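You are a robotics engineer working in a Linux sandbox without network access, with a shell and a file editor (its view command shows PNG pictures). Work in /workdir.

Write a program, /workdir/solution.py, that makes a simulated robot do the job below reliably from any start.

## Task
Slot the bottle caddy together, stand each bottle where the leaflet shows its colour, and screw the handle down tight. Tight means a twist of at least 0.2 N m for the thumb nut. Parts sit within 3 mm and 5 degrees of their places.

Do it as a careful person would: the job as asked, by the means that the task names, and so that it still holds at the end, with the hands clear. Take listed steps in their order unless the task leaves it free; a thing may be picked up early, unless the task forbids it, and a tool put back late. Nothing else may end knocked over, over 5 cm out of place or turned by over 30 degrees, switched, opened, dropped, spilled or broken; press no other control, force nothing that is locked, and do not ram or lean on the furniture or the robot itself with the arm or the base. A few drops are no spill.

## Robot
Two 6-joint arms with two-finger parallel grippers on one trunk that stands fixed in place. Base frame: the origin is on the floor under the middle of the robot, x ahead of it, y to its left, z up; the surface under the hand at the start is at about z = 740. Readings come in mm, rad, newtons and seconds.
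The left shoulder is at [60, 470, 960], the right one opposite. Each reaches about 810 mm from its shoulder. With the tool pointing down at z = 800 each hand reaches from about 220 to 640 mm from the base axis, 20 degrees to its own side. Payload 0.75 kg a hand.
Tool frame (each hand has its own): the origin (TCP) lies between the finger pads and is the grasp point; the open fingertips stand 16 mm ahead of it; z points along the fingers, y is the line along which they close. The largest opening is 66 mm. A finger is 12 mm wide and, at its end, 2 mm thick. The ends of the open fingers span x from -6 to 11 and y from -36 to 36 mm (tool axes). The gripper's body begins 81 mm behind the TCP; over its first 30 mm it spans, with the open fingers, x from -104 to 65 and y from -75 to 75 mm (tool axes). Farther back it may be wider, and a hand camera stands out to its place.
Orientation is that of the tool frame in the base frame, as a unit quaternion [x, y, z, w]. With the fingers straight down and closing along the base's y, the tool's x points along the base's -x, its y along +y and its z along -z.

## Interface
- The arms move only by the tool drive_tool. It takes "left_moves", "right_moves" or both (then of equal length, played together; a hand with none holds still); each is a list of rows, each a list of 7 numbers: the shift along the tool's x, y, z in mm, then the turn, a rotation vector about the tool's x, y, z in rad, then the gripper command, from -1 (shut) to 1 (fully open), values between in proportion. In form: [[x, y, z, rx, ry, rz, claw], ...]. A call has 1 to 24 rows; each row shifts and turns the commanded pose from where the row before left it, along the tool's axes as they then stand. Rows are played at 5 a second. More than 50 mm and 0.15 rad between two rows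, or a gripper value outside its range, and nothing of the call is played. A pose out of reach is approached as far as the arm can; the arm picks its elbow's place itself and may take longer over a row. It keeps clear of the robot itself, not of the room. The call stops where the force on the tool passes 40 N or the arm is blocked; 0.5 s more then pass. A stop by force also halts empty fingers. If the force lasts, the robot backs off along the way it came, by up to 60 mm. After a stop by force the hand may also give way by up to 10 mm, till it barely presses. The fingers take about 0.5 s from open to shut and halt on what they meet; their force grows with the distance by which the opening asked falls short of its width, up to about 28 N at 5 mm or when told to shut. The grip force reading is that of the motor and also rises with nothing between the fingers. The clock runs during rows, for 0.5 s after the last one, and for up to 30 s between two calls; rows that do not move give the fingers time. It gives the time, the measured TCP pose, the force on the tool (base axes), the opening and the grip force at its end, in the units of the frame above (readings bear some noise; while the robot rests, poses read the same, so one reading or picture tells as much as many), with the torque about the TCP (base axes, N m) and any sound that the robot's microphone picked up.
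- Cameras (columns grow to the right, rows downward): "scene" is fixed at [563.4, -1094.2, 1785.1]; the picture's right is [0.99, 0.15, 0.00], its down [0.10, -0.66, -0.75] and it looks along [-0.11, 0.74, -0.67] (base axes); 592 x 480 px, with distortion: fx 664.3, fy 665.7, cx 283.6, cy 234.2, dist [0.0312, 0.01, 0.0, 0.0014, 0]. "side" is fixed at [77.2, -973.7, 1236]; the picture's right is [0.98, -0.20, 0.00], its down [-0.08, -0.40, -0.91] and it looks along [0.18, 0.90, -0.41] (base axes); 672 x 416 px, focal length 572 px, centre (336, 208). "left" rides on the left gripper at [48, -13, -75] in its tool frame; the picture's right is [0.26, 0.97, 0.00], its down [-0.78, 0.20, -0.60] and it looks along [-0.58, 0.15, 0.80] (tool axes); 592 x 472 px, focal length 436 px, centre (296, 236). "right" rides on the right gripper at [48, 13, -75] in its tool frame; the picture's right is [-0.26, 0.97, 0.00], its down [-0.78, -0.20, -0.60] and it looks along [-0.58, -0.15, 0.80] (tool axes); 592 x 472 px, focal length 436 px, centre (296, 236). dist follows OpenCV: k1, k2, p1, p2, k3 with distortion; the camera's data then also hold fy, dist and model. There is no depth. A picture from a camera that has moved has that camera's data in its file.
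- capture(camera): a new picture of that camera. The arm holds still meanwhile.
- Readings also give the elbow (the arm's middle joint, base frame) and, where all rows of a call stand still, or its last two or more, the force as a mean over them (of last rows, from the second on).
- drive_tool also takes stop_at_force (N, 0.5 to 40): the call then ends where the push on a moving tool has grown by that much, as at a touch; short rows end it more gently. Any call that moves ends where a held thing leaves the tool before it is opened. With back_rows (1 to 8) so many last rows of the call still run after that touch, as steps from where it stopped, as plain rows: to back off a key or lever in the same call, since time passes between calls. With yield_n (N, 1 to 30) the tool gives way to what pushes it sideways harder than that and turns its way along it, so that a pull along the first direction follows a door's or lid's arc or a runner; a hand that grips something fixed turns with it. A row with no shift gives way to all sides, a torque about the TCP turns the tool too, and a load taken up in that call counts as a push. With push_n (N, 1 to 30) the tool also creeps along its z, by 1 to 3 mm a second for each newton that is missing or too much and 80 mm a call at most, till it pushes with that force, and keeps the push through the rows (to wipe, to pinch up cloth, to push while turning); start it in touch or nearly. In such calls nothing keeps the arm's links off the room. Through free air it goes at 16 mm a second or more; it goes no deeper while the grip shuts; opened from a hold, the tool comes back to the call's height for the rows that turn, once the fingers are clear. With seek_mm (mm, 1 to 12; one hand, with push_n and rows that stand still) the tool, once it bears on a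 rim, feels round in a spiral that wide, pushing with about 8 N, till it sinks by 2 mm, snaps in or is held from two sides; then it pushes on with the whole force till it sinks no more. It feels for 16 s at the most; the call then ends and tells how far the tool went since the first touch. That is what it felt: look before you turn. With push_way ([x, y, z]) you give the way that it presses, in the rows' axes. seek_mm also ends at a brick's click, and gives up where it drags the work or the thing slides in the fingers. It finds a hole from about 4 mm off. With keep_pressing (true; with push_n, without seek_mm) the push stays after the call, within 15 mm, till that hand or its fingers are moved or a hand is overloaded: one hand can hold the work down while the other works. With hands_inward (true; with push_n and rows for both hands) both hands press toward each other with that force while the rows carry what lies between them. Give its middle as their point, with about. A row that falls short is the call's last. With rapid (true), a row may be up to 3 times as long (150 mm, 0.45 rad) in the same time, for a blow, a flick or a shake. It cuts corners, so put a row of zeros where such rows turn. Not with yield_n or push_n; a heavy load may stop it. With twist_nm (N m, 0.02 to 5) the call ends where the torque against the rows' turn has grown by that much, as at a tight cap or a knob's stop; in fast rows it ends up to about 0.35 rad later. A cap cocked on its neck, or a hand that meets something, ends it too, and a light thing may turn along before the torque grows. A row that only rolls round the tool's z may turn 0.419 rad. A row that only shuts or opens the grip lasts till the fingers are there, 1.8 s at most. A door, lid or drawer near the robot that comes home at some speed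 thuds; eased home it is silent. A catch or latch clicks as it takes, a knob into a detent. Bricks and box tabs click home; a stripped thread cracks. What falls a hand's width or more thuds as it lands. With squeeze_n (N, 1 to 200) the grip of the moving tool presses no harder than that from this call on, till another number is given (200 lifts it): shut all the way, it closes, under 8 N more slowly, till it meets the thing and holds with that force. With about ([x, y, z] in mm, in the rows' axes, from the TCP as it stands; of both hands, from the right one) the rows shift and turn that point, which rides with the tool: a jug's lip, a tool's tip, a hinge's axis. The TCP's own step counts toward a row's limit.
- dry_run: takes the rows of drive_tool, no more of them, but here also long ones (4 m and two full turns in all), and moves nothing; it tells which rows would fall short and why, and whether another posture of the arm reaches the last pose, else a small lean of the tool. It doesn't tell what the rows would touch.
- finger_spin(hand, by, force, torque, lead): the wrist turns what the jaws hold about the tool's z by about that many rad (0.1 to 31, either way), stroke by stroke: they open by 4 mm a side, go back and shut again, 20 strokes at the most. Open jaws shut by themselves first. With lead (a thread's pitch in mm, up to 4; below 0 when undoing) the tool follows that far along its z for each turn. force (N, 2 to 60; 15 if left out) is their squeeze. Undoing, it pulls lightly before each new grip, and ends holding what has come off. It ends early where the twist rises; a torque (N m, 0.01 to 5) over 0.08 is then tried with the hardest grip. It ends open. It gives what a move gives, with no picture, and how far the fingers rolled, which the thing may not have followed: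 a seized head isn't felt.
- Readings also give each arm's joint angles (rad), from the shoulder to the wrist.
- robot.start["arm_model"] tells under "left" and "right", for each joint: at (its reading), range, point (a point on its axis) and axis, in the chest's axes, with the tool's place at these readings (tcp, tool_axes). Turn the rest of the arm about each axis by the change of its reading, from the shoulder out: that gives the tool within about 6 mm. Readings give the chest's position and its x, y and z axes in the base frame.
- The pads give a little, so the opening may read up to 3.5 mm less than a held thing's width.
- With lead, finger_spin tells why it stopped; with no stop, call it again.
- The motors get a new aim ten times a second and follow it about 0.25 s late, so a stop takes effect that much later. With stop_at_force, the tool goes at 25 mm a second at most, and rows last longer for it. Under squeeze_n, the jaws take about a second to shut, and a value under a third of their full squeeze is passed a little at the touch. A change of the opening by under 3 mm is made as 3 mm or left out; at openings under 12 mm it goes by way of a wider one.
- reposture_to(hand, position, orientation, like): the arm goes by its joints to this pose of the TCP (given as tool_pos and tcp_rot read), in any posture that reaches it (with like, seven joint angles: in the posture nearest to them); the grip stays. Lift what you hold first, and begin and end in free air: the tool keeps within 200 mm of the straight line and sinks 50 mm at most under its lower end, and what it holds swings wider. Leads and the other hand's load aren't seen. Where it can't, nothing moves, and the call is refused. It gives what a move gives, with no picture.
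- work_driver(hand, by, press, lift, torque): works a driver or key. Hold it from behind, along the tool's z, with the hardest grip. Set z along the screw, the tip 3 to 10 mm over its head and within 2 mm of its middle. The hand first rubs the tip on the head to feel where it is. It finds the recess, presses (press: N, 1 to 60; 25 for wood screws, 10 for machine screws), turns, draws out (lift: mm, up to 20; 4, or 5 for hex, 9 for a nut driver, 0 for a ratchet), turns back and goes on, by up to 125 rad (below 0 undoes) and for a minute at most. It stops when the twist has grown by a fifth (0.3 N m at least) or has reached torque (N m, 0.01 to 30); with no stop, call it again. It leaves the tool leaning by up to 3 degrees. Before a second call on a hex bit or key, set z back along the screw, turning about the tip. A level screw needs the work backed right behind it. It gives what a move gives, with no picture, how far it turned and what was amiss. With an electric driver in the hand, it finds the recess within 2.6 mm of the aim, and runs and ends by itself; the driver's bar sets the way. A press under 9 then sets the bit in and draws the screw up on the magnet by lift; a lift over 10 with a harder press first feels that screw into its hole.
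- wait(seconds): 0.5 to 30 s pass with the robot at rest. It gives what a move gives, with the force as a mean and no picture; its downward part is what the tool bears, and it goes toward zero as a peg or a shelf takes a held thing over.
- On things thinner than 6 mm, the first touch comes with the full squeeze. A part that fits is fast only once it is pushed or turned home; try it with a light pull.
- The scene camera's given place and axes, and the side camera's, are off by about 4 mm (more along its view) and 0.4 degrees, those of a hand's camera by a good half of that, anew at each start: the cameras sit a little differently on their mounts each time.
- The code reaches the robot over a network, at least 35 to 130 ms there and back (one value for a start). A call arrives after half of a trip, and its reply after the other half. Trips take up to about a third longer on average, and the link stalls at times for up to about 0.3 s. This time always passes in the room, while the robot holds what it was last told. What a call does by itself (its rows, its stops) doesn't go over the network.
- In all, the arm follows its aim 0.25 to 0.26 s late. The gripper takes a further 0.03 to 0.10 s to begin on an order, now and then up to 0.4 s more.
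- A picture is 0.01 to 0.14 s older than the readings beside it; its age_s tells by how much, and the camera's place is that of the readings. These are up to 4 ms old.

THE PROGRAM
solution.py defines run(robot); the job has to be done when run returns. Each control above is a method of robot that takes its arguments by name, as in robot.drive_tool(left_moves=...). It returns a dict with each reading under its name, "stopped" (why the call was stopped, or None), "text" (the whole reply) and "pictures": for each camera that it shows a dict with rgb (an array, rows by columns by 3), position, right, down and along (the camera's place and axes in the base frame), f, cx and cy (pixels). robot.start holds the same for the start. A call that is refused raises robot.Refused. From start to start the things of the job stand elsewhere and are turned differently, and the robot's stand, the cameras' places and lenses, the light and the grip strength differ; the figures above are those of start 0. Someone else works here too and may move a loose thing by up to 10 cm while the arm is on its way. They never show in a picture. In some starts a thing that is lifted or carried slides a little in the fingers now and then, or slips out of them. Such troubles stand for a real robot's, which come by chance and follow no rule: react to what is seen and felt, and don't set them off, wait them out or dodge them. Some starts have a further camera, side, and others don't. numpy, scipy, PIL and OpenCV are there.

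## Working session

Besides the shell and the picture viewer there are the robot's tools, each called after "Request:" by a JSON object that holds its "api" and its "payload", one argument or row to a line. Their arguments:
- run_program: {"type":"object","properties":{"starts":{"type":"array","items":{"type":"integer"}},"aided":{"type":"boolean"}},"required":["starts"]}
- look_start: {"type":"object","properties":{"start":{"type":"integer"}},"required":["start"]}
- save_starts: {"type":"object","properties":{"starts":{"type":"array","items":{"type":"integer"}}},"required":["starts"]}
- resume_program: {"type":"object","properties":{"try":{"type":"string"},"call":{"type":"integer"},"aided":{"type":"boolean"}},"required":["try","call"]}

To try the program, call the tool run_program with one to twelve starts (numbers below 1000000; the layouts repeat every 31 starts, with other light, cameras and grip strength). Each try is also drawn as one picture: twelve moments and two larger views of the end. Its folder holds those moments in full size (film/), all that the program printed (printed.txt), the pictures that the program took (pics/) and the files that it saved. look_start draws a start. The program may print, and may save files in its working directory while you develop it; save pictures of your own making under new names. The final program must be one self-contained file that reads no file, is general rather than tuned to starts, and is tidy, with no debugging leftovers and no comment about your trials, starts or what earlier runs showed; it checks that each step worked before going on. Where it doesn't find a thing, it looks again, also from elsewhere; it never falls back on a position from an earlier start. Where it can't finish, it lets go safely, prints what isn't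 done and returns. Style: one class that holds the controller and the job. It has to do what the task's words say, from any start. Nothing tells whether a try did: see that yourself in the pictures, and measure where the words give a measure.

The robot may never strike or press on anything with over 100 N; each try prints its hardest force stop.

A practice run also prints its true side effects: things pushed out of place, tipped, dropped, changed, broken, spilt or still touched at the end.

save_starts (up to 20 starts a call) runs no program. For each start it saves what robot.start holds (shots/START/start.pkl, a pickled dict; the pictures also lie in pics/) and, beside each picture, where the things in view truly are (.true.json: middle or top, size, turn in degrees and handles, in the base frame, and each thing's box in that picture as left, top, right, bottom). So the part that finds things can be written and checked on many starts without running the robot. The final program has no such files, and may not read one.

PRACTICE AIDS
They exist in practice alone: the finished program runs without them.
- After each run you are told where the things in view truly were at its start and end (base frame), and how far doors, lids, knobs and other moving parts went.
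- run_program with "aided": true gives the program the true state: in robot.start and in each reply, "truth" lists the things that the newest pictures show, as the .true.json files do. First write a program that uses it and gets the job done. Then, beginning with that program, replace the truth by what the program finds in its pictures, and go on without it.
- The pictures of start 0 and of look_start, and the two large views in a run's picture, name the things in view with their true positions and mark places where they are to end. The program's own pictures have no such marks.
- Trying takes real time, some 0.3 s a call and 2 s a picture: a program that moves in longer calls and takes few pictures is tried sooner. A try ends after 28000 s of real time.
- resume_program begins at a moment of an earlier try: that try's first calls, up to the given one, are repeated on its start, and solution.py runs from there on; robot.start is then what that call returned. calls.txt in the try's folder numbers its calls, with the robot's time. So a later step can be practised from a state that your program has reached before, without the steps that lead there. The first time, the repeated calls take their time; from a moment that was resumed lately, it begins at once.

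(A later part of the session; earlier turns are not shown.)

```bash
cd /workdir; cat src/g_choosing.py src/f_motion.py
```

```text
    # ------------------------------------------------------------ choosing grips and places

    def make_seats(self):
        """The places in the caddy, in the leaflet's order."""
        cells = [pose(x, y, FLOOR) for y in (CELL / 2, -CELL / 2) for x in (-CELL, 0, CELL)]
        places = {"middle": [pose(z=FLOOR)], "side": [pose(0, side * CELL, FLOOR) for side in (-1, 1)],
                  "cross": [pose(side * CELL / 2, 0, FLOOR, np.pi / 2) for side in (-1, 1)],
                  **{kind: [cell for cell, shown in zip(cells, self.cells) if shown == paint]
                     for kind, paint in BOTTLES.items()},
                  "handle": [pose(z=WALL_TOP)],
                  "nut": [pose(end * STUD_X, 0, THREAD_TOP) for end in (-1, 1)]}
        seats, parts = [], [(self.frame.shape, np.eye(4), 0)]
        for kind in places:
            for local in places[kind]:
                others = parts + [(shape_of(kind), at, 0) for at in places[kind] if at is not local]
                seat = seat_for(kind, self.frame, local, HANDLING[kind].entry, HANDLING[kind].stops)
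                seat.costs = np.where(grips(kind).rough[:, None], np.inf, seat.costs + crampedness(kind, local, others))
                seats.append(seat)
            parts += [(shape_of(kind), at, 0) for at in places[kind]]
        return seats

    def loose(self, *kinds):
        return [thing for thing in self.known(*kinds) if all(seat.thing is not thing for seat in self.seats)]

    def at_seat(self, thing, seat):
        return (np.abs(self.where(thing) - self.where(seat))[:3, 3] < (15, 15, 60)).all()

    def nearer(self, thing):
        return min(HANDS, key=lambda hand: outreach(self.arms[hand].root, self.where(thing)))

    def ease(self, kind, places, seat=None):
        """The least cost, for each hand and grip, of taking a thing from some poses or of seating it there."""
        rise, costs = (seat.entry, seat.costs) if seat else (HANDLING[kind].lift, 0)
        return np.stack([(efforts(self.arms[hand], kind, places, rise, seat is not None) + costs).min(2)
                         for hand in HANDS], 1)

    def stance(self, hand, how, tool, leaving, free, obstacles, limit):
        """The cost, up to limit, of a tool pose, of one with the fingers free, and of some with the thing held."""
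        root = self.arms[hand].root
        stages = [(tool, how.opening), (free, how.opening), *((at, how.width) for at in leaving)]
        postures = [inverse(root, at) for at, _ in stages]
        wrists = np.array([tool, stages[-1][0]]) @ [0, 0, -HAND, 1]
        cost, gap = strain(root, wrists[:, :3]).sum() + max(map(awkwardness, postures)), 25
        cost += sum(4 for side, snag in self.snags if side == hand and stride(snag, tool) < 100)
        for q, (_, width) in zip(postures, stages):
            if cost + tightness(gap) < limit:
                gap = self.room(hand, q, obstacles, gap, width)
        return cost + tightness(gap)

    def way_off(self, hand, thing):
        """The cost of the best way for a thing to leave its place, and the shifts along it.

        A bottle that stands too far out to be raised is first drawn in, just above the table.
        """
        how, arm, at, options = HANDLING[thing.kind], self.arms[hand], self.where(thing), []
        lift, out = how.entry if thing.parent is self.frame else how.lift, (at - arm.root)[:2, 3]
        if thing.kind not in BOTTLES or thing.parent or norm(out) < arm.reach - 2:
            return 0, np.array([pose(z=lift / 2), pose(z=lift)])
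        for swing in (0, -5, 5, -10, 10):
            inward = pose(yaw=swing * DEG)[:2, :2] @ unit(out) * (arm.reach - 12) - out
            shifts = np.array([*(pose(*part * inward, 14) for part in (0.1, 0.4, 0.7, 1)), pose(*inward, lift)])
            room = clearance([(shape_of(thing.kind), place) for place in shifts[1:] @ at], self.obstacles([thing]), 25)
            options.append((abs(swing) / 3 + tightness(room), shifts))
            if room >= 25:
                break
        return min(options, key=lambda option: option[0])

    def ways(self, hand, thing, grip, seat, limit, since=None, spare=0.0):
        """The costs, under limit, and turns in which to take a thing or to put it in a seat, the best first.

        Those are left out that cost more than spare over the best; rolling the wrist from the pose since costs too.
        """
        at, arm, kind = self.where(seat or thing), self.arms[hand], thing.kind
        ways, turns, obstacles, held = [], grips(kind).turns, self.obstacles([thing]), squared(kind, grip)
        tools = at @ turns @ (held if seat else grip)
        toll, shifts = (0, [pose(z=seat.entry / 2), pose(z=seat.entry)]) if seat else self.way_off(hand, thing)
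        extras = np.full(len(tools), np.inf if lies(at) else toll + overload(arm, kind, at, seat is not None))
        if since is not None:
            extras += [0.15 * (inverse(arm.root, tool)[5] - inverse(arm.root, since)[5]) ** 2 for tool in tools]
        bounds = extras + strain(arm.root, (tools @ [0, 0, -HAND, 1])[:, :3])
        for index in np.argsort(bounds):
            if bounds[index] < limit:
                tool, extra = tools[index], extras[index]
                free = raised(tool, RETREAT) if seat else tool @ pose(z=-HANDLING[kind].back)
                cost = extra + self.stance(hand, HANDLING[kind], tool, shifts @ tool, free, obstacles, limit - extra)
                if cost < limit and not seat and held is not grip:
                    cost += (10 - clearance([(shape_of(kind), tool @ inv(held))], obstacles, 10)) / 4
                if cost < limit:
                    ways.append((cost, turns[index]))
                    limit = min(limit, cost - 0.1 + spare)
        return sorted(ways, key=lambda way: way[0])

    def taking(self, thing):
        """What it costs to take a thing from among the others, for each hand and grip."""
        return np.array([[min((cost for cost, _ in self.ways(hand, thing, grip, None, 25)), default=np.inf)
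                          for grip in grips(thing.kind).tools] for hand in HANDS])

    def choose(self, things, seat, limit=45.0):
        """The best thing, hand and grip for a seat, or None."""
        kind, best, options = seat.kind, None, []
        costs, there = grips(kind).costs, self.ease(kind, self.where(seat), seat)[0]
        for thing in things:
            bounds = there + self.ease(kind, self.where(thing))[0]
            options += [(bound, thing, *index) for index, bound in np.ndenumerate(bounds)]
        for bound, thing, side, index in sorted(options, key=lambda option: option[0]):
            if bound >= limit:
                break
            hand, grip = HANDS[side], grips(kind).tools[index]
            for taking, turn in self.ways(hand, thing, grip, None, limit - there[side, index])[:1]:
                since = self.where(thing) @ turn @ grip
                for setting, _ in self.ways(hand, thing, grip, seat, limit - costs[index] - taking, since)[:1]:
                    limit = costs[index] + taking + setting
                    best = SimpleNamespace(thing=thing, hand=hand, grip=turn @ grip, cost=limit)
        return best

    def choose_rearing(self, thing, limit=60.0):
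        """The best hand, tool poses and end pose, in a fallen bottle's own axes, for standing it up, if any."""
        how, at, best = HANDLING[thing.kind], self.where(thing), (None, None, None)
        obstacles = self.obstacles([thing])
        walls = [(shape_of("table"), np.eye(4), -4), *obstacles]
        for slide in (0, 30, 60, 100):
            poses = rearing(at, slide)
            room = clearance([(thing.shape, place) for place in poses[2:]], obstacles, 25)
            base = slide / 20 + min(tightness(room), 30) + max(self.overhang(poses[-1, :3, 3]) + 30, 0) / 5
            for hand, spin, first, last in product(HANDS, range(0, 360, 15), (-120, -90, -60, 60, 90, 120),
                                                   (0, -25, 25)):
                leans = np.interp(range(len(poses)), (2, len(poses) - 1), (first, last)) * DEG
                tools = poses @ [pose(z=how.pinch) @ pointing(spin * DEG, lean) @ pose(-2) for lean in leans]
                rolled = np.ptp([inverse(self.arms[hand].root, tool)[5] for tool in tools[::3]])
                cost = base + 20 * tools[0, 2, 1] ** 2 + 2 * rolled ** 2
                for tool, leaving in ((tools[0], []), (tools[-1], list(tools[2:-1]))):
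                    if cost < limit:
                        free = tool @ pose(z=-how.back)
                        cost += self.stance(hand, how, tool, leaving, free, walls, limit - cost)
                if cost < limit:
                    best, limit = (hand, inv(at) @ tools, inv(at) @ poses[-1]), cost
        return best

    def choose_stray_grip(self, thing, limit=60.0):
        """The best hand, grip and way of handling for a board or the handle that has gone astray, if any."""
        at, best = self.where(thing), (None, None, None)
        walls = [(shape_of("table"), np.eye(4), 0), *self.obstacles([thing])]
        for (cost, grip, how), hand in product(stray_grips(thing.kind), HANDS):
            tool = at @ grip
            if cost < limit and tool[2, 2] < -0.5 and tip_height(tool) > TABLE - 1:
                leaving, free = [raised(tool, height) for height in (25, 50, 75)], tool @ pose(z=-how.back)
                cost += self.stance(hand, how, tool, leaving, free, walls, limit - cost)
                if cost < limit:
                    best, limit = (hand, grip, how), cost
        return best

    def homeward(self, hand, thing, grip):
        """What it would cost to put a thing back where it was kept."""
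        return min((cost for cost, _ in self.ways(hand, thing, grip, thing.home, 60)), default=np.inf)

    def choose_meeting(self, giver, limit=80.0):
        """The best pose in the air for passing a held thing to the other hand, and that hand's grip, if any.

        A grip with which the thing can't be put back is to leave room for passing it on again.
        """
        taker, thing, best = OTHER[giver], self.arms[giver].held, (None, None)
        choice, held, obstacles = grips(thing.kind), inv(thing.local), self.obstacles([thing])
        hows = {giver: self.arms[giver].how, taker: pinching(HANDLING[thing.kind].width)}
        giving = [(shape, at, 8) for shape, at in hand_parts(held, hows[giver].opening)]
        for index, turn in product(np.argsort(choice.costs), choice.turns):
            grip = turn @ choice.held[index]
            base = choice.costs[index] + tightness(clearance(hand_parts(grip, hows[taker].opening), giving, 25))
            if base >= limit:
                continue
            wrist = carry(grip, -HAND * UP)
            base += min(self.homeward(taker, thing, grip), 50 - min(abs(wrist[0]), 130) / 6)
            ways = [held[:3, 2] + grip[:3, 2], carry(held, -HAND * UP) - wrist]
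            between = Rotation.align_vectors([-UP, [0, SIDE[giver], 0]], unit(np.array(ways)))[0].as_matrix()
            for x, z, yaw, lean in product((340, 420), (1000, 1070), (0, -25, 25), (0, 25)):
                at = pose(x, 0, z, yaw * DEG, -lean * DEG) @ pose_of(between, 0) @ pose(*-thing.shape.middle)
                cost = base + tightness(clearance([(thing.shape, at)], obstacles) - 25)
                for hand, tool in ((giver, at @ held), (taker, at @ grip)):
                    if cost < limit:
                        free = tool @ pose(z=-hows[hand].back)
                        cost += self.stance(hand, hows[hand], tool, [], free, obstacles, limit - cost)
                if cost < limit:
                    best, limit = (at, grip), cost
        return best

    def overhang(self, points):
        """How far points lie outside the area that is surely table."""
        return (points[..., :2] @ self.table[:, :2].T + self.table[:, 2]).max(-1)

    def spots(self, thing, keep_out):
        """Free places for a thing, on the table or in the stand, and what their crowding and distance cost."""
        if thing.kind in BOARDS:
            slots = self.free([spot_for(thing.kind, self.stand, local) for local in STAND_SLOTS], *BOARDS)
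            return np.array([self.where(slot) for slot in slots]), np.zeros(len(slots))
        at = self.where(thing)
        places = (np.arange(220, 720, 20)[:, None] + 1j * np.arange(-600, 600, 20)).reshape(-1, 1)
        places = level_poses(places, np.exp(1j * np.arange(0, 1 if thing.shape.round else 180, 20) * DEG))
        feet = np.c_[thing.shape.corners, np.ones(len(thing.shape.corners))] @ places.swapaxes(1, 2)
        places = places[self.overhang(feet).max(1) < -25]
        gaps = np.min([ground_gaps(thing.shape, places, shape, other) - allowance
                       for shape, other, allowance in self.obstacles([thing]) + keep_out], 0).clip(0, 80)
        costs = ((80 - gaps) / 25) ** 2 + norm(places[:, :3, 3] - at[:3, 3], axis=1) / 250
        places, costs = list(places[gaps > 15]), list(costs[gaps > 15])
        if thing.kind == "nut" and not self.open_seats("handle"):
            places += [self.where(self.frame) @ pose(x, 0, HANDLE_TOP) for x in range(-70, 71, 35)]
            costs += [6.0] * 5
        return np.array(places), np.array(costs)

    def choose_spot(self, thing, seats, keep_out=()):
        """The plan and the free place to which to take a thing, so that it goes on well to one of some seats."""
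        kind, (places, costs), taking = thing.kind, self.spots(thing, list(keep_out)), self.taking(thing)
        parent, best, least = self.stand if kind in BOARDS else None, (None, None), np.inf
        if len(places):
            seating = np.min([self.ease(kind, self.site @ seat.local, seat) for seat in seats], 0)
            bounds = (costs + (self.ease(kind, places, spot_for(kind, None, None)) + taking).min((1, 2))
                      + (self.ease(kind, places) + seating).min((1, 2)).clip(0, 50))
            for _ in range(25):
                index = bounds.argmin()
                if bounds[index] >= least - 4:
                    break
                spot = spot_for(kind, parent, inv(self.where(parent)) @ places[index])
                plan = self.choose([thing], spot)
                cost = costs[index] + plan.cost + min((self.taking(spot) + seating).min(), 50) if plan else np.inf
                if cost < least:
                    best, least = (plan, spot), cost
                bounds[outreach(places[index], places) < 30] += 100
        return best

    def workplace_costs(self, frames, kinds):
        """What it would cost to fill the open seats of some kinds with the frame at each of some poses."""
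        total, batches = np.zeros(len(frames)), np.array_split(frames, 10)
        for kind in filter(self.loose, kinds):
            things = self.loose(kind)
            seats = self.open_seats(kind)[:len(things)]
            there = np.array([np.vstack([self.ease(kind, batch @ seat.local, seat) for batch in batches])
< truncated lines 236-259 >
... = self.overhang(feet @ frames.swapaxes(1, 2)).max(1).clip(0), 1, 0, 0
        for thing in self.loose("stand", "leaflet", *BOARDS):
            fixed = np.minimum(fixed, self.berth_gaps(thing, frames) / (50 if thing is self.leaflet else 25))
        for thing in self.loose(*ROUND, "handle"):
            gaps, effort = self.berth_gaps(thing, frames), (self.taking(thing) + grips(thing.kind).costs).min()
            cost = min(effort / 2, 21) + (2 if thing.kind == "nut" else 4)
            clutter += cost * ((35 - gaps) / 20).clip(0, 1)
            clearing += cost * ((ELBOW_ROOM + 10 - gaps) / 20).clip(0, 1) * (thing.kind in BOTTLES)
        hazards = brink + (4 - 4 * fixed) ** 2
        clearing += hazards + ((325 - frames[:, 0, 3]).clip(0) / 8) ** 2 + (frames[:, 1, 3] / 70) ** 2
        hazards = (hazards + clutter).reshape(PLACES.shape)
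        hazards[[0, -1]] = hazards[:, [0, -1]] = 100
        holds = [(self.ease("frame", frames @ wall(end)) + grips("frame").costs / 2).min(2).T for end in (1, -1)]
        return SimpleNamespace(hazards=hazards, clearing=clearing.reshape(PLACES.shape),
                               holds=np.concatenate(np.reshape(holds, (2, 2, *PLACES.shape)), 3))

    def stage_charts(self, terrain):
        """For each stage that is still to do, the charts of doing it where the frame is, and of dragging it first."""
        charts, chart, free = [], 0, terrain.hazards < 80
        for kinds in reversed(STAGES):
            if self.open_seats(*kinds):
                work = np.full(PLACES.shape, np.inf)
                work[free] = self.workplace_costs(level_poses(PLACES[free], WAYS[free]), kinds)
                staying = 1.5 * work.clip(0, 150) + terrain.clearing + chart
                chart = prospects(terrain, staying)
                charts.insert(0, (staying, chart))
        return charts

    def choose_drag(self, end, path, but):
        """The best hand and grip, in the frame's own axes, for a drag, or None."""
        best, limit, obstacles = None, 25.0, self.obstacles([self.frame, *but])
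        for hand, turn, index in product(HANDS, grips("frame").turns, np.argsort(grips("frame").costs)):
            grip, cost = wall(end) @ turn @ grips("frame").tools[index], grips("frame").costs[index]
            for at in path[::4]:
                free = at @ grip @ pose(z=-HANDLING["frame"].back)
                cost += self.stance(hand, HANDLING["frame"], at @ grip, [], free, obstacles, 2 * (limit - cost)) / 2
            if cost < limit:
                best, limit = (hand, grip), cost
        return best

    # ------------------------------------------------------------ moving

    def drive(self, hand, aims, turn=0.147, **options):
        """Plays commanded poses as rows, and tells whether all of them were played."""
        arm, rows = self.arms[hand], []
        for aim in aims:
            step = step_between(arm.aim, aim)
            for left in range(int(max(norm(step[:3]) / 49, norm(step[3:]) / turn)) + 1, 0, -1):
                step = step_between(arm.aim, aim) / left
                step = np.r_[step[:3].round(1), step[3:].round(4)]
                arm.aim = arm.aim @ step_pose(step)
                rows.append([*step.tolist(), arm.claw])
        for first in range(0, len(rows), 24):
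            self.reading = self.robot.drive_tool(**{f"{hand}_moves": rows[first:first + 24]}, **options)
            if self.reading["stopped"] or "out of reach" in self.reading["text"]:
                self.synchronise(hand)
                self.check_load(hand)
                return False
        return True

    def load(self, hand):
        return HANDLING[self.arms[hand].held.kind].weight if self.arms[hand].held else 0.0

    def presses(self, hand):
        return norm(self.reading[f"{hand}_contact_force"]) > 10

    def synchronise(self, hand):
        """Makes the commanded pose known where it is in doubt, by sending the arm to where it is."""
        arm, q = self.arms[hand], self.joints(hand)
        aim = forward(shoulder(hand), q - arm.lag + lead(q, 0, load=self.load(hand)))
        arm.aim, arm.goal, arm.way, arm.synced = forward(shoulder(hand), q), q, np.zeros(6), False
        with suppress(self.robot.Refused):
            self.reading = self.robot.reposture_to(
                hand=hand, position=aim[:3, 3].tolist(), like=list(self.reading[f"{hand}_joint angles"]),
                orientation=Rotation.from_matrix(aim[:3, :3]).as_quat().tolist())
            arm.aim, arm.synced = aim, True

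    def follow(self, hand, path, push=None, **options):
        """Leads an arm along true joint angles, allowing for sag and friction, and tells whether it got there.

        With push, the force that the tool is to exert, the move is taken to be in contact.
        """
        arm, aims = self.arms[hand], []
        arm.came_from = self.joints(hand)
        for q in path:
            q = q - self.error(hand, q)
            arm.way, arm.goal = np.clip(arm.way + (q - arm.goal) / 0.003, -1, 1), q
            ahead = lead(q, arm.way, np.zeros(3) if push is None else push, self.load(hand))
            aims.append(forward(shoulder(hand), q + ahead + arm.way * arm.stick - arm.lag))
        done = self.drive(hand, aims + aims[-1:], **options)
        if done and push is None:
            if (arm.held or self.presses(hand)) and norm((forward(arm.root, path[-1]) - self.tool(hand))[:3, 3]) > 15:
                self.synchronise(hand)
                return False
            self.trim(hand)
        return done

    def trim(self, hand):
        """Learns the sag and the friction of the joints that were being pulled along when an arm came to rest."""
        arm, q = self.arms[hand], self.joints(hand)
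        pulled = (np.abs(arm.way) > 0.9) & (((q - arm.came_from) * arm.way > 0.003) | ((arm.goal - q) * arm.way > 0))
        change = (q - arm.goal) * pulled * (0.45 if np.abs(q - arm.came_from).max() < 0.4 else 0.2)
        change *= not self.presses(hand)
        arm.lag = np.clip(arm.lag + 0.6 * change, -0.04, 0.04)
        arm.stick = np.clip(arm.stick - 0.4 * change * arm.way, -0.008, 0.012)
        arm.goal = q

    def move(self, hand, targets, step=15.0, push=None, **options):
        """Takes the tool along straight lines to a pose or through several, by about step in each row."""
        arm = self.arms[hand]
        poses = [self.tool(hand, arm.goal), *np.reshape(targets, (-1, 4, 4))]
        marks = np.cumsum([0, *(stride(*pair) + 1e-6 for pair in zip(poses, poses[1:]))])
        parts = np.interp(eased(marks[-1] / step) * marks[-1], marks, range(len(poses))).clip(0, len(poses) - 1.000001)
        path = [blend(*poses[int(part):int(part) + 2], part % 1) for part in parts]
        return self.follow(hand, [inverse(arm.root, tool) for tool in path], push, **options)

    def roll(self, hand, angle, step=0.4, **options):
        """Turns the last joint alone to an angle, by about step in each row, and tells whether it got there."""
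        arm = self.arms[hand]
        aims = [arm.aim @ pose(yaw=part * (angle - arm.goal[5])) for part in eased(abs(angle - arm.goal[5]) / step)]
        done = self.drive(hand, aims, 0.41, **options)
        if done:
            arm.goal = np.r_[self.joints(hand)[:5], angle]
        return done

    def set_claw(self, hand, width):
        arm, claw = self.arms[hand], 2 * width / OPENING - 1
        if arm.claw != claw:
            arm.claw = claw
            self.drive(hand, [arm.aim] * 2)

    def obstacles(self, but=()):
        return [(shape_of("room"), np.eye(4), -5),
                *((thing.shape, self.where(thing), 0) for thing in self.known() if thing not in but)]

    def laden(self, hand, q, width=None):
        """The parts of an arm beyond the elbow at true joint angles, with its load, or empty at some width."""
        arm = self.arms[hand]
        parts = arm_parts(hand, arm.root, q, width or self.width(hand))[1:]
        return [*parts, (arm.held.shape, parts[-1][1] @ arm.held.local)] if arm.held and not width else parts

    def room(self, hand, q, obstacles, enough, width=None):
        """The clearance, up to enough, of a laden arm. The robot keeps clear of its body by the angles as read."""
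        as_read = arm_parts(hand, shoulder(hand), q - self.arms[hand].offset, width or self.width(hand))[1:]
        from_body = clearance(as_read, [(shape_of("room"), np.eye(4), 5)], enough)
        return clearance(self.laden(hand, q, width), obstacles, from_body)

    def waypoints(self, hand, start, goal):
        """Postures above the direct way and nearer to the shoulder, through which a route may lead."""
        arm, nodes = self.arms[hand], []
        for part in (0, 0.33, 0.67, 1):
            tool = forward(arm.root, start + part * (goal - start))
            if arm.held and arm.held.kind in BOTTLES:
                tool[:3, :3] = (pose(yaw=heading(tool @ arm.held.local)) @ inv(arm.held.local))[:3, :3]
            inward = unit((arm.root - tool)[:2, 3])
            for rise, back in product((0, 45, 100, 170, 260), (0, 40, 100, 190)):
                nodes.append(inverse(arm.root, pose(*back * inward, rise) @ tool))
        return [q for q in nodes if slack(q) > 0.03]

    def route(self, hand, goal, berth):
        """Postures between which straight moves of the joints lead to the goal, clear of all things.

        Away from its ends the route keeps the given berth, and it never dips much below them.
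        """
        arm = self.arms[hand]
        start = self.true_joints(hand, arm.goal)
        lowest = min(carry(at, shape.corners)[:, 2].min() for q in (start, goal) for shape, at in self.laden(hand, q))
        obstacles = [(shape_of("table"), np.eye(4), np.clip(lowest - TABLE - 60, 0, 230)),
                     *self.obstacles([arm.held]), *((shape, at, 18) for shape, at in self.parts(OTHER[hand]))]
        ends = [(forward(arm.root, q)[:3, 3], self.room(hand, q, obstacles, 30)) for q in (start, goal)]
        bottle = arm.held and arm.held.kind in BOTTLES
        slant = bottle and max(tilt(forward(arm.root, q) @ arm.held.local) for q in (start, goal)) + 12 * DEG
        far = max(arm.reach, *(outreach(arm.root, forward(arm.root, q)) for q in (start, goal))) + 5

        def clear(q):
            tool = forward(arm.root, q)
            if bottle and (tilt(tool @ arm.held.local) > slant or outreach(arm.root, tool) > far):
                return False
            need = min(berth, *(gap - 3 + (berth / 70) ** 2 * norm(tool[:3, 3] - place) for place, gap in ends))
            return self.room(hand, q, obstacles, need + 1) > need

        def passable(first, second):
            count = int(self.span(hand, first, second) / 14) + 2
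            return all(clear(first + (second - first) * k / count) for k in self.rng.permutation(count - 1) + 1)
        if ends[1][1] < 0 or slack(goal) < -0.05:
            return None
        if passable(start, goal):
            return [start, goal]
        nodes = [start, goal, *filter(clear, self.waypoints(hand, start, goal))]
        costs = np.array([[norm((first - second) * [5, 5, 4, 2, 2, 1]) + 1 for first in nodes] for second in nodes])
        checked = set()
        while len(checked) < 1500:
            before, path = dijkstra(costs, indices=1, return_predecessors=True)[1], [0]
            while path[-1] not in (1, -9999):
                path.append(before[path[-1]])
            if path[-1] != 1:
                break
            for edge in set(zip(path, path[1:])) - checked:
                checked.add(edge)
                if not passable(nodes[edge[0]], nodes[edge[1]]):
                    costs[edge] = costs[edge[::-1]] = np.inf
                    break
            else:
                return [nodes[index] for index in path]
        return None

    def span(self, hand, first, second):
        """About how far the hand goes between two postures, its turn included."""
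        tools = [forward(self.arms[hand].root, first + part * (second - first)) for part in (0, 0.5, 1)]
        return stride(*tools[:2]) + stride(*tools[1:])

    def try_travel(self, hand, target):
        """Takes the tool to a pose through free air, and tells whether there is a way."""
        arm = self.arms[hand]
        if not arm.synced:
            self.synchronise(hand)
        goal = inverse(arm.root, target)
        path = self.route(hand, goal, 22) or self.route(hand, goal, 10) or []
        for first, second in zip(path, path[1:]):
            arm.way_out = None
            parts = eased(self.span(hand, first, second) / (18 if self.load(hand) > 1 else 28 if arm.held else 42))
            if not self.follow(hand, [first + part * (second - first) for part in parts]):
                raise RuntimeError(f"the {hand} arm was stopped on its way")
        return bool(path)

    def travel(self, hand, target):
        if not self.try_travel(hand, target):
            raise RuntimeError(f"the {hand} arm finds no clear way")

    def rest(self, hand):
        target = pose(250, 450 * SIDE[hand], 1100) @ pointing(0)
        if not self.arms[hand].held and norm(step_between(self.tool(hand), target) * IN_MM) > 40:
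            self.try_travel(hand, target)

    def vantages(self, hand, sights, beside=(), distances=(240, 320, 400), leans=(-20, 0, 20, 40)):
        """Tool poses from which a camera learns most about things at given poses, the best first."""
        arm, view, options = self.arms[hand], self.blank_view(hand, None), []
        view.parts += beside
        obstacles = [(shape_of("table"), np.eye(4), 20), *self.obstacles(),
                     *((shape, at, 18) for shape, at in view.parts)]
        sights = [(thing.shape, at, self.scenery(view, [thing])) for thing, at in sights]
        target = carry(sights[0][1], sights[0][0].middle)
        for yaw, lean, away in product(range(0, 360, 15), leans, distances):
            tool = pointing(yaw * DEG, lean * DEG)
            eye = tool @ arm.eye
            tool[:3, 3] = target - away * (eye[:3, 2] - 0.15 * eye[:3, 1]) - eye[:3, 3]
            q, back = inverse(arm.root, tool), inv(tool @ arm.eye)
            if slack(q) > 0.15 and self.room(hand, q, obstacles, 30) >= 30:
                doubt = 0.1 * awkwardness(q)
                for shape, at, scenery in sights:
                    blockers = [(other, back @ place, margin) for other, place, margin in scenery]
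                    gain = in_picture(view, *edge_samples(view, shape, back @ at, blockers), back @ at)[2] / IN_MM
                    doubt += np.trace(inv(0.03 * gain.T @ gain + np.eye(6) / 9))
                options.append((doubt, tool))
        return [tool for _, tool in sorted(options, key=lambda option: option[0])]

    def face(self, hand, sights, **options):
        """Takes a free hand to where it sees some things well, and tells whether there is such a place."""
        self.set_claw(hand, OPENING)
        return any(self.try_travel(hand, tool) for tool in self.vantages(hand, sights, **options)[:4])
```

```bash
cd /workdir; cat src/a_geometry.py src/b_shapes.py; cat dev/lk.py dev/m_drop.py dev/ed.py
```

```text
"""Slots the bottle caddy together, fills it as the leaflet shows, and screws the handle down.

The hand cameras match shape models to their pictures. One Kalman filter holds the places of all
things together with the errors of both arms, so that each look improves both. Lengths are in mm.
"""
from contextlib import suppress
from functools import cache
from itertools import permutations, product
from types import SimpleNamespace

import cv2
import numpy as np
from numpy.linalg import inv, norm
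from scipy.interpolate import PchipInterpolator
from scipy.ndimage import map_coordinates
from scipy.sparse.csgraph import dijkstra
from scipy.spatial import ConvexHull
from scipy.spatial.transform import Rotation

TABLE = 740.0
HANDS = ("left", "right")
OTHER = {"left": "right", "right": "left"}
SIDE = {"left": 1, "right": -1}
JOINT_SIGNS = {"left": np.array([-1, 1, 1, -1, 1, -1]), "right": np.ones(6)}
UPPER_ARM, ELBOW_BEND, FOREARM, HAND = np.hypot(59.55, 300), np.arctan2(59.55, 300), 300.0, 199.7
JOINT_LOW = np.array([-2.2, -1.3, 0.42, -2.6, 0.2, -2.96])
JOINT_HIGH = np.array([2.2, 1.22, 2.75, 2.6, 2.14, 2.96])
STIFFNESS = np.array([43.0, 290, 200, 12, 130, 10])
OPENING = 66.0
DEG = np.pi / 180
UP = np.array([0.0, 0, 1])


# ---------------------------------------------------------------- poses and kinematics

def pose(x=0.0, y=0.0, z=0.0, yaw=0.0, pitch=0.0, roll=0.0):
    """The pose at a place, turned about z, then about its own y, then about its own x."""
    (cz, cy, cx), (sz, sy, sx) = np.cos([yaw, pitch, roll]), np.sin([yaw, pitch, roll])
    return np.array([[cz * cy, cz * sy * sx - sz * cx, cz * sy * cx + sz * sx, x],
                     [sz * cy, sz * sy * sx + cz * cx, sz * sy * cx - cz * sx, y],
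                     [-sy, cy * sx, cy * cx, z],
                     [0, 0, 0, 1]])


def pose_of(turn, place):
    out = np.eye(4)
    out[:3, :3], out[:3, 3] = turn, place
    return out


def step_pose(step):
    """The pose after a shift step[:3] and a turn by the rotation vector step[3:]."""
    return pose_of(Rotation.from_rotvec(step[3:]).as_matrix(), step[:3])


def step_between(first, second):
    change = inv(first) @ second
    return np.r_[change[:3, 3], Rotation.from_matrix(change[:3, :3]).as_rotvec()]


def stride(first, second):
    step = step_between(first, second)
    return max(norm(step[:3]), 300 * norm(step[3:]))


def blend(first, second, part):
    return first @ step_pose(step_between(first, second) * part)


def raised(at, height):
    return pose(z=height) @ at


def carry(at, points):
    return np.asarray(points) @ at[:3, :3].T + at[:3, 3]


def heading(at):
    return np.arctan2(at[1, 0], at[0, 0])


def tilt(at):
    return np.arccos(np.clip(at[2, 2], -1, 1))


def lies(at):
    return tilt(at) > 1


def wrap(angle, period=2 * np.pi):
    return (angle + period / 2) % period - period / 2


def unit(vectors):
    return vectors / (norm(vectors, axis=-1, keepdims=True) + 1e-12)


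def adjoint(at):
    """Takes a small step in a pose's own axes to a twist about the origin."""
    turn = at[:3, :3]
    return np.block([[turn, np.cross(at[:3, 3], turn.T).T], [np.zeros((3, 3)), turn]])


def pointing(yaw, lean=0.0, roll=0.0):
    """A tool that points down with its camera facing yaw, its fingers leaning that way by lean."""
    return pose(yaw=yaw, pitch=-lean, roll=roll) @ pose(pitch=np.pi)


def shoulder(hand):
    return pose(60, 470 * SIDE[hand], 960)


def links(root, q):
    """The frame at each joint, from the shoulder at root out, and last the tool."""
    base = root @ pose(yaw=q[0])
    upper = base @ pose(pitch=q[1] + ELBOW_BEND)
    fore = upper @ pose(z=UPPER_ARM, pitch=q[2] - ELBOW_BEND)
    rolled = fore @ pose(z=FOREARM, yaw=q[3])
    wrist = rolled @ pose(pitch=q[4])
    return base, upper, fore, rolled, wrist, wrist @ pose(z=HAND, yaw=q[5])


def forward(root, q):
    return links(root, q)[5]


def joint_twists(root, q):
    frames = links(root, q)
    axes = np.array([frame[:3, axis] for frame, axis in zip(frames, (2, 1, 1, 2, 1, 2))])
    return np.hstack([np.cross([frame[:3, 3] for frame in frames], axes), axes]).T


def inverse(root, tool):
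    """Joint angles for a tool pose; beyond reach they stretch the arm toward it."""
    tool = inv(root) @ tool
    wrist = tool[:3, 3] - HAND * tool[:3, 2]
    bend = np.arccos(np.clip((wrist @ wrist - UPPER_ARM ** 2 - FOREARM ** 2) / (2 * UPPER_ARM * FOREARM), -1, 1))
    swing = np.arctan2(wrist[1], wrist[0])
    rise = (np.arctan2(np.hypot(wrist[0], wrist[1]), wrist[2])
            - np.arctan2(FOREARM * np.sin(bend), UPPER_ARM + FOREARM * np.cos(bend)))
    rest = pose(yaw=swing, pitch=rise + bend)[:3, :3].T @ tool[:3, :3]
    return np.array([swing, rise - ELBOW_BEND, bend + ELBOW_BEND, np.arctan2(rest[1, 2], rest[0, 2]),
                     np.arccos(np.clip(rest[2, 2], -1, 1)), np.arctan2(rest[2, 1], -rest[2, 0])])


def slack(q):
    """How far the joint angles stay inside their working range."""
    return min((q - JOINT_LOW).min(), (JOINT_HIGH - q).min())


def lead(q, way, force=np.zeros(3), load=0.0):
    """How far the joints' commands have to lead for weight, a load's weight, friction and a force of the tool."""
    root = np.eye(4)
    place = forward(root, q)[:3, 3]
    reach, burden = norm(place[:2]), 1 + 0.095 * load
    weight = np.array([0, 0.039 * reach, 9, 0, 0, 0]) * burden
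    friction = np.array([1.5, 0.028 * reach * burden, 8, 2, 4, 2.5])
    return (way * friction - weight + joint_twists(root, q).T @ np.r_[force, np.cross(place, force)] / STIFFNESS) / 1000


def outreach(root, at):
    return norm(at[..., :2, 3] - root[:2, 3], axis=-1)


def eased(length):
    """The parts of the way at each row of a move that starts and ends gently, by at most 1 / length a row."""
    count = int(length) + min(3, 1 + int(2 * length))
    speeds = np.minimum(np.minimum(np.arange(1, count + 1), np.arange(count, 0, -1)), 2.5)
    return np.cumsum(speeds) / speeds.sum()


# ---------------------------------------------------------------- shapes

def prism(outline, axis, low, high):
    outline = np.array(outline, float)
    return np.vstack([np.insert(outline, axis, low, 1), np.insert(outline, axis, high, 1)])


def box(x0, x1, y0, y1, z0, z1):
    return prism([(x0, y0), (x1, y0), (x1, y1), (x0, y1)], 2, z0, z1)


def ring(x, y, radius, z, count):
    angle = np.arange(count) * 2 * np.pi / count
    return np.c_[x + radius * np.cos(angle), y + radius * np.sin(angle), np.full(count, z)]


def facets(corners):
    planes = ConvexHull(corners).equations
    return planes[np.unique(planes.round(4) + 0.0, axis=0, return_index=True)[1]]


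def depths(planes, points):
    """Signed distance, never too large, from each point to the nearest of some convex pieces."""
    return (planes[:, :, :3] @ points.T + planes[:, :, 3:]).max(1).min(0)


def solid(pieces=(), turned=(), rims=(), step=3.0, grain=11.0):
    """A shape of convex pieces, turned parts (x, y, profile of radius and height) and sharp rims.

    It holds planes for hiding and clearance, samples of its edges and outlines, and skin points.
    """
    rng = np.random.default_rng(0)
    frusta, outline = [], []
    for x, y, profile in turned:
        for (r0, z0), (r1, z1) in zip(profile, profile[1:]):
            if z1 > z0:
                frusta.append(np.vstack([ring(x, y, r0, z0, 12), ring(x, y, r1, z1, 12)]))
                count = round(np.hypot(r1 - r0, z1 - z0) / step)
                outline += [(x, y, r0 + (r1 - r0) * part, z0 + (z1 - z0) * part, (r0 - r1) / (z1 - z0))
                            for part in (np.arange(count) + 0.5) / max(count, 1)]
    hulls = [*pieces, *frusta]
    planes = [facets(corners) for corners in hulls]
    points, ways = [np.zeros((0, 3))], [np.zeros((0, 3))]
    for corners, faces in zip(pieces, planes):
        on = np.abs(corners @ faces[:, :3].T + faces[:, 3]) < 1e-4
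        for i, j in zip(*np.nonzero(np.triu(on.astype(int) @ on.T >= 2, 1))):
            count = int(norm(corners[j] - corners[i]) / step)
            points.append(corners[i] + np.outer(np.arange(count) + 0.5, corners[j] - corners[i]) / max(count, 1))
            ways.append(np.tile(unit(corners[j] - corners[i]), (count, 1)))
    most = max(map(len, planes))
    planes = np.array([np.resize(faces, (most, 4)) for faces in planes])
    points, ways = np.vstack(points), np.vstack(ways)
    side = unit(np.cross(ways, [0.3, 0.5, 0.81]))
    buried = [depths(planes, points + 0.3 * (side * np.cos(a) + np.cross(ways, side) * np.sin(a))) < 1e-6
              for a in np.arange(0, 360, 10) * DEG]
    sharp = np.mean(buried, 0) < 0.45
    points, ways = points[sharp], ways[sharp]
    for x, y, radius, z in rims:
        circle = ring(x, y, radius, z, max(12, int(2 * np.pi * radius / step)))
        points, ways = np.vstack([points, circle]), np.vstack([ways, unit(np.cross(UP, circle - [x, y, z]))])
    skin = []
    for corners in hulls:
        triangles = corners[ConvexHull(corners).simplices]
        areas = norm(np.cross(triangles[:, 1] - triangles[:, 0], triangles[:, 2] - triangles[:, 0]), axis=1) / 2
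        chosen = np.searchsorted(np.cumsum(areas), np.arange(grain ** 2 / 2, areas.sum(), grain ** 2))
        skin.append(np.einsum("nk,nki->ni", rng.dirichlet([1, 1, 1], len(chosen)), triangles[chosen]))
    corners = np.vstack(hulls)
    middle = (corners.min(0) + corners.max(0)) / 2
    skin = rng.permutation(np.vstack(skin))
    return SimpleNamespace(planes=planes, points=points, ways=ways, outline=np.reshape(outline, (-1, 5)), skin=skin,
                           hulls=hulls, corners=corners, low=corners.min(0), high=corners.max(0), middle=middle,
                           radius=norm(corners - middle, axis=1).max(), paints=[], halo=[], round=not pieces,
                           feelers=np.vstack([skin, corners, points[::max(1, int(grain / step))]]))


def painted(shape, *paints, halo=()):
    """Adds colour probes, each a paint with the heights between which it lies, and points that lack the first."""
    shape.halo = halo
    for name, low, high in paints:
        points = shape.middle + 0.9 * (shape.skin - shape.middle) if shape.radius < 40 else shape.skin
        shape.paints.append((name, points[(points[:, 2] >= low) & (points[:, 2] <= high)][:60]))
    return shape


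FEET, FLOOR, CLEAT_TOP, WALL_TOP, THREAD_TOP, STUD_TOP, STUD_X = 3.3, 11.3, 75.8, 165.0, 185.6, 188.0, 111.0
CELL, BOARD_HEIGHT, HANDLE_HEIGHT, NUT_HEIGHT = 68.0, 62.0, 14.5, 14.0
HANDLE_TOP = WALL_TOP + HANDLE_HEIGHT
STAND_PITCH, STAND_FLOOR = 38.0, 8.0
STAND_SLOTS = [pose(0, place * STAND_PITCH, STAND_FLOOR) for place in range(-2, 3)]
BOARDS = ("middle", "side", "cross")
BOTTLES = {"cider": "yellow", "bitter": "red", "ginger": "blue"}
SLATS, ROUND = (*BOARDS, "handle"), (*BOTTLES, "nut")
# The pose of a bottle that lies on its side, from the point under its middle.
FALLEN = pose(-72, 0, 27.5, pitch=np.pi / 2)
# The caps in the leaflet's view from above, row by row, in the frame of the sheet's lower edge.
DOTS = np.array([(0.5 * up, y, 1 + 0.866 * up) for up in (61, 32) for y in (-99, -128, -157)])


def frame_shape():
    pieces = [box(-117, 117, -82, 82, FEET, FLOOR)]
    gable = [(-82, FLOOR), (82, FLOOR), (82, CLEAT_TOP), (18, WALL_TOP), (-18, WALL_TOP), (-82, CLEAT_TOP)]
    for end in (-1, 1):
        pieces.append(prism(gable, 0, end * 105, end * 117))
        for side, (a, b) in product((-1, 1), ((3.4, CELL - 3.4), (CELL + 3.4, 82))):
            cleat = np.vstack([box(99, 105, a, b, FLOOR, CLEAT_TOP - 4),
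                               box(101.1, 105, a + 2.5, b - 2.5, CLEAT_TOP, CLEAT_TOP)[:4]])
            pieces.append(cleat * [end, side, 1])
    studs = [(end * STUD_X, 0, [(2.9, WALL_TOP), (2.9, STUD_TOP - 4), (2.2, STUD_TOP)]) for end in (-1, 1)]
    return painted(solid(pieces, studs, grain=14), ("wood", 0, WALL_TOP))


def board_shape(kind):
    """A board with its origin under its middle. Cross boards are slotted from below, others from above."""
    cross = kind == "cross"
    half, slots = (81.8, (-CELL, 0, CELL)) if cross else (104.4, (-CELL / 2, CELL / 2))
    cuts = [-half, *(slot + way * 3.65 for slot in slots for way in (-1, 1)), half]
    outlines = [[(a + 2.4, 62), (b - 2.4, 62), (b, 59.3), (b, 30.6), (a, 30.6), (a, 59.3)]
                for a, b in zip(cuts[::2], cuts[1::2])]
    outlines.append([(-half, 30.6), (half, 30.6), (half, 2.6), (half - 2.4, 0), (2.4 - half, 0), (-half, 2.6)])
    pieces = [prism([(x, BOARD_HEIGHT - z if cross else z) for x, z in outline], 1, -3, 3) for outline in outlines]
    return painted(solid(pieces), ({"cross": "brown", "side": "green", "middle": "wood"}[kind], 40, 60))


def stand_shape():
    ribs = [box(-70, 70, k * STAND_PITCH + side * 3.75, k * STAND_PITCH + side * 9.75, STAND_FLOOR, 22)
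            for k in range(-2, 3) for side in (-1, 1)]
    return painted(solid([box(-70, 70, -92, 92, 0, STAND_FLOOR), *ribs], grain=25), ("brown", 4, 23))


def bottle_shape(kind):
    core = [(25.5, 0), (27.8, 4), (28, 88), (24, 101), (14.5, 117), (12, 128), (12, 138.4), (14.9, 138.4),
            (13.4, 143.7), (12, 144.9)]
    rims = [(0, 0, 27.9, 3.4), (0, 0, 15, 138.4), (0, 0, 13.5, 143.8), (0, 0, 12.1, 145)]
    shape, heights = solid([], [(0, 0, core)], rims, 2.4, 9), np.r_[4:86:3, 86:126, 126:137:2]
    glass = PchipInterpolator([4, 84, 92, 98, 104, 110, 116, 122, 128, 137],
                              [27.9, 28.3, 27.2, 26.1, 23, 19.6, 16.2, 14, 13.2, 12.4])
    shape.outline = np.c_[np.zeros((len(heights), 2)), glass(heights), heights, -glass(heights, 1)]
    return painted(shape, (BOTTLES[kind], 139, 146), (kind, 80, 115), halo=ring(0, 0, 27, 141, 12))


@cache
def shape_of(kind):
    if kind in BOTTLES:
        return bottle_shape(kind)
    if kind in BOARDS:
        return board_shape(kind)
    if kind == "handle":
        holes = [(end * STUD_X, 0, 3.7, z) for end in (-1, 1) for z in (0, HANDLE_HEIGHT)]
        halo = np.array(list(product(range(-110, 111, 44), (-30, 30), [7])))
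        return painted(solid([box(-124, 124, -12, 12, 0, HANDLE_HEIGHT)], rims=holes), ("wood", 1, 16), halo=halo)
    if kind == "nut":
        rims = [(0, 0, 11.95, NUT_HEIGHT), (0, 0, 3.25, NUT_HEIGHT), (0, 0, 13, 12.8), (0, 0, 13, 5.2)]
        shape = solid([], [(0, 0, [(7, 0), (7, 5.2), (12.9, 5.2), (12.9, 12.8), (11.9, NUT_HEIGHT)])], rims, 1.5, 6)
        shape.outline = shape.outline[shape.outline[:, 4] == 0]
        return painted(shape, ("brass", 5, 15), halo=ring(0, 0, 26, 9, 12))
    if kind == "leaflet":
        return solid([prism([(0, 0), (150, 263), (153, 261), (3, 0)], 1, -210, 210)], step=6, grain=40)
    if kind == "room":
        housings = [box(-20, 154, side * 376, side * 564, 833, 995) for side in (-1, 1)]
        return solid([box(-200, 175, -800, 800, 500, 835), *housings], step=2000, grain=500)
    if kind == "table":
        return solid([box(0, 1000, -900, 900, 500, TABLE - 4)], step=2000, grain=500)
    if kind == "berth":
        return solid([box(-117, 117, -82, 82, 0, 1)], step=5, grain=9)
    return {"frame": frame_shape, "stand": stand_shape}[kind]()


def joined(parts):
    """One shape of several that have flat faces, each given with its pose."""
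    whole = solid([carry(at, hull) for shape, at in parts for hull in shape.hulls], step=4, grain=40)
    whole.paints = [(name, carry(at, points[:20])) for shape, at in parts for name, points in shape.paints]
    return whole


@cache
def finger_shape(side):
    """A finger with its pad in the plane y = 0, and the edges of it that its own camera sees."""
    def section(z, x0, x1, y0, y1):
        return box(x0, x1, side * y0, side * y1, z, z)[:4]
    waist, heel = section(-12, -12, 14, 0, 14), section(-50, -25, 22, 6, 30)
    shape = solid([np.vstack([section(16, -2, 8.5, 0, 2.5), waist]), np.vstack([waist, heel]),
                   np.vstack([heel, section(-81, -18, 18, 8, 30)])], step=8, grain=12)
    lines = [((8.554, 2.94, 14), (15.853, 18.403, -22), 24), ((-2.246, 0.109, 14), (-17.305, 4.27, -28), 24),
             ((4, -0.087, 15.857), (-3, -0.029, 15.62), 6)]
    shape.marks = np.vstack([np.linspace(a, b, count) for a, b, count in lines]) * [1, side, 1]
    shape.mark_ways = unit(np.vstack([[np.subtract(b, a)] * count for a, b, count in lines]) * [1, side, 1])
    return shape


@cache
def arm_shapes(hand):
    """Upper arm, forearm, wrist and gripper body, in the frames that links() gives."""
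    y = -13 * SIDE[hand]
    gripper = [box(-20, 18, -75, 75, -102, -76), box(-26, 22, -26, 26, -150, -102),
               box(-106, -26, -25, 25, -142, -94), box(18, 65, y - 12, y + 12, -94, -71)]
    return [solid(pieces, step=grain, grain=grain) for pieces, grain in (
        ([box(-70, 30, -35, 35, 0, 330)], 60), ([box(-25, 25, -35, 35, -25, 300)], 30),
        ([box(-28, 28, -32, 32, -25, 50)], 20), (gripper, 14))]


def arm_parts(hand, root, q, width):
    """The shapes of an arm with their poses, the two fingers and the gripper's body last."""
    frames, shapes = links(root, q), arm_shapes(hand)
    fingers = [(finger_shape(side), frames[5] @ pose(y=side * width / 2)) for side in (-1, 1)]
    return [*zip(shapes, (frames[1], frames[2], frames[4])), *fingers, (shapes[3], frames[5])]


def hand_parts(tool, width):
    """The shapes of either hand and its wrist, with their poses."""
    fingers = [(finger_shape(side), tool @ pose(y=side * width / 2)) for side in (-1, 1)]
    return [*fingers, (arm_shapes("left")[3], tool), (arm_shapes("left")[2], tool @ pose(z=-HAND, yaw=np.pi / 4))]


def hides(shape, points, eye, margin=-0.08):
    """Which points the shape hides from the eye, all given in the shape's own frame."""
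    ray = eye - points
    along = np.clip(((shape.middle - points) * ray).sum(1) / (ray * ray).sum(1), 0, 1)
    hidden = norm(points + along[:, None] * ray - shape.middle, axis=1) < shape.radius + 2
    if hidden.any():
        near = shape.planes[:, :, :3] @ points[hidden].T + shape.planes[:, :, 3:] - margin
        far = (shape.planes[:, :, :3] @ eye + shape.planes[:, :, 3] - margin)[:, :, None]
        crossing = near / (near - far + 1e-12)
        enter = np.where(near > 0, np.where(far > 0, 2, crossing), 0).max(1)
        leave = np.where((far > 0) & (near <= 0), crossing, 1).min(1)
        hidden[hidden] = (enter < leave).any(0)
    return hidden


def distance(shape, at, points, enough):
    """The least distance from points to a shape at a pose, up to enough."""
    local = (points - at[:3, 3]) @ at[:3, :3]
    bounds = np.maximum(shape.low - local, local - shape.high).max(1)
    close = bounds < max(enough, 0)
    return min(enough, np.maximum(depths(shape.planes, local[close]), bounds[close]).min()) if close.any() else enough


def clearance(parts, obstacles, enough=50.0):
    """The least distance, up to enough, from parts (shape, pose) to obstacles (shape, pose, allowance)."""
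    middles = np.array([carry(at, shape.middle) for shape, at in parts])
    radii = np.array([shape.radius for shape, _ in parts])
    feelers = [carry(at, shape.feelers) for shape, at in parts]
    least = enough
    for shape, at, allowance in obstacles:
        local = (middles - at[:3, 3]) @ at[:3, :3]
        gaps = norm(np.maximum(np.maximum(shape.low - local, local - shape.high), 0), axis=1) - radii
        for index in np.nonzero(gaps - allowance < least)[0]:
            gap = distance(shape, at, feelers[index], least + allowance)
            if gap < 20:
                gap = distance(*parts[index], carry(at, shape.corners), gap)
            least = gap - allowance
    return least


from off import *
exec(open('/workdir/dev/dbg.py').read());np.set_printoptions(precision=2)
class Stub:
    Refused=KeyError
    def capture(s,camera): return {'pictures':{camera:s.pic}}
def looks(run):
    f=open((glob.glob(f'/workdir/runs/{run}*/looks.pkl')+glob.glob(f'/workdir/dev/keep/{run}*/looks.pkl'))[0],'rb');out=[]
    try:
        while 1: out.append(pickle.load(f))
    except (EOFError,pickle.UnpicklingError): pass
    r=Stub();r.start=out[0];return r,out[1:]
def at(r,l):
    c=Caddy(r);thaw(c,l['state'] if isinstance(l,dict) else open(l,'rb').read())
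    if isinstance(l,dict): r.pic={**l['pic'],'rgb':cv2.imdecode(l['pic']['rgb'],1)}
    return c
def show(r,l,sc=1,learn=True):
    c=at(r,l);v=c.look(l['hand']) if learn else c.snap(l['hand']);v.rgb=r.pic['rgb']
    return c,draw(v,[x for x in (c.compare(v,t) for t in c.known() if t.kind!='leaflet') if x],sc)
RNG = np.random.default_rng(0)
def drop_on_way(c, hand, seat, part):
    arm = c.arms[hand]; thing = arm.held
    turn = (c.ways(hand, thing, inv(thing.local), seat, 90, c.tool(hand), 8) or [(0, np.eye(4))])[0][1]
    goal = inverse(arm.root, raised(c.where(seat) @ turn @ inv(thing.local), seat.entry))
    path = c.route(hand, goal, 22) or c.route(hand, goal, 10)
    if path:
        qs = [a + p * (b - a) for a, b in zip(path, path[1:]) for p in eased(c.span(hand, a, b) / 28)]
        c.follow(hand, qs[:max(1, int(part * len(qs)))])
    print('DROP', thing.kind, f'{part:.2f}', c.where(thing)[:3, 3]); c.say('DROP', thing.kind)
    c.set_claw(hand, HANDLING[thing.kind].width + 14); c.set_claw(hand, 0); c.check_load(hand)
DROPPED = set()
STAGES = (("middle", "side"), ("cross",), ("handle",))
def approach(c, hand, seat):
    thing = c.arms[hand].held
    if seat.parent is c.frame and thing.slot not in DROPPED:
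        DROPPED.add(thing.slot); drop_on_way(c, hand, seat, np.random.default_rng(c.robot.n).uniform(0.1, 0.7))
    return Caddy.approach(c, hand, seat)
def assemble(c):
    Caddy.assemble(c)
    for seat in c.open_seats(*ROUND): seat.kind = 'none'
Debug.approach, Debug.assemble = approach, assemble
import os
os.chdir('/workdir')
A,B,C,D,E,F,G,H=sorted('src/'+f for f in os.listdir('src') if f.endswith('.py'))
def sub(f,a,b,n=1):
    s=open(f).read();assert a in s,(f,a);open(f,'w').write(s.replace(a,b,n))
def between(f,a,b,new):
    s=open(f).read();i=s.index(a);j=s.index(b,i) if b else len(s);open(f,'w').write(s[:i]+new+s[j:])
```

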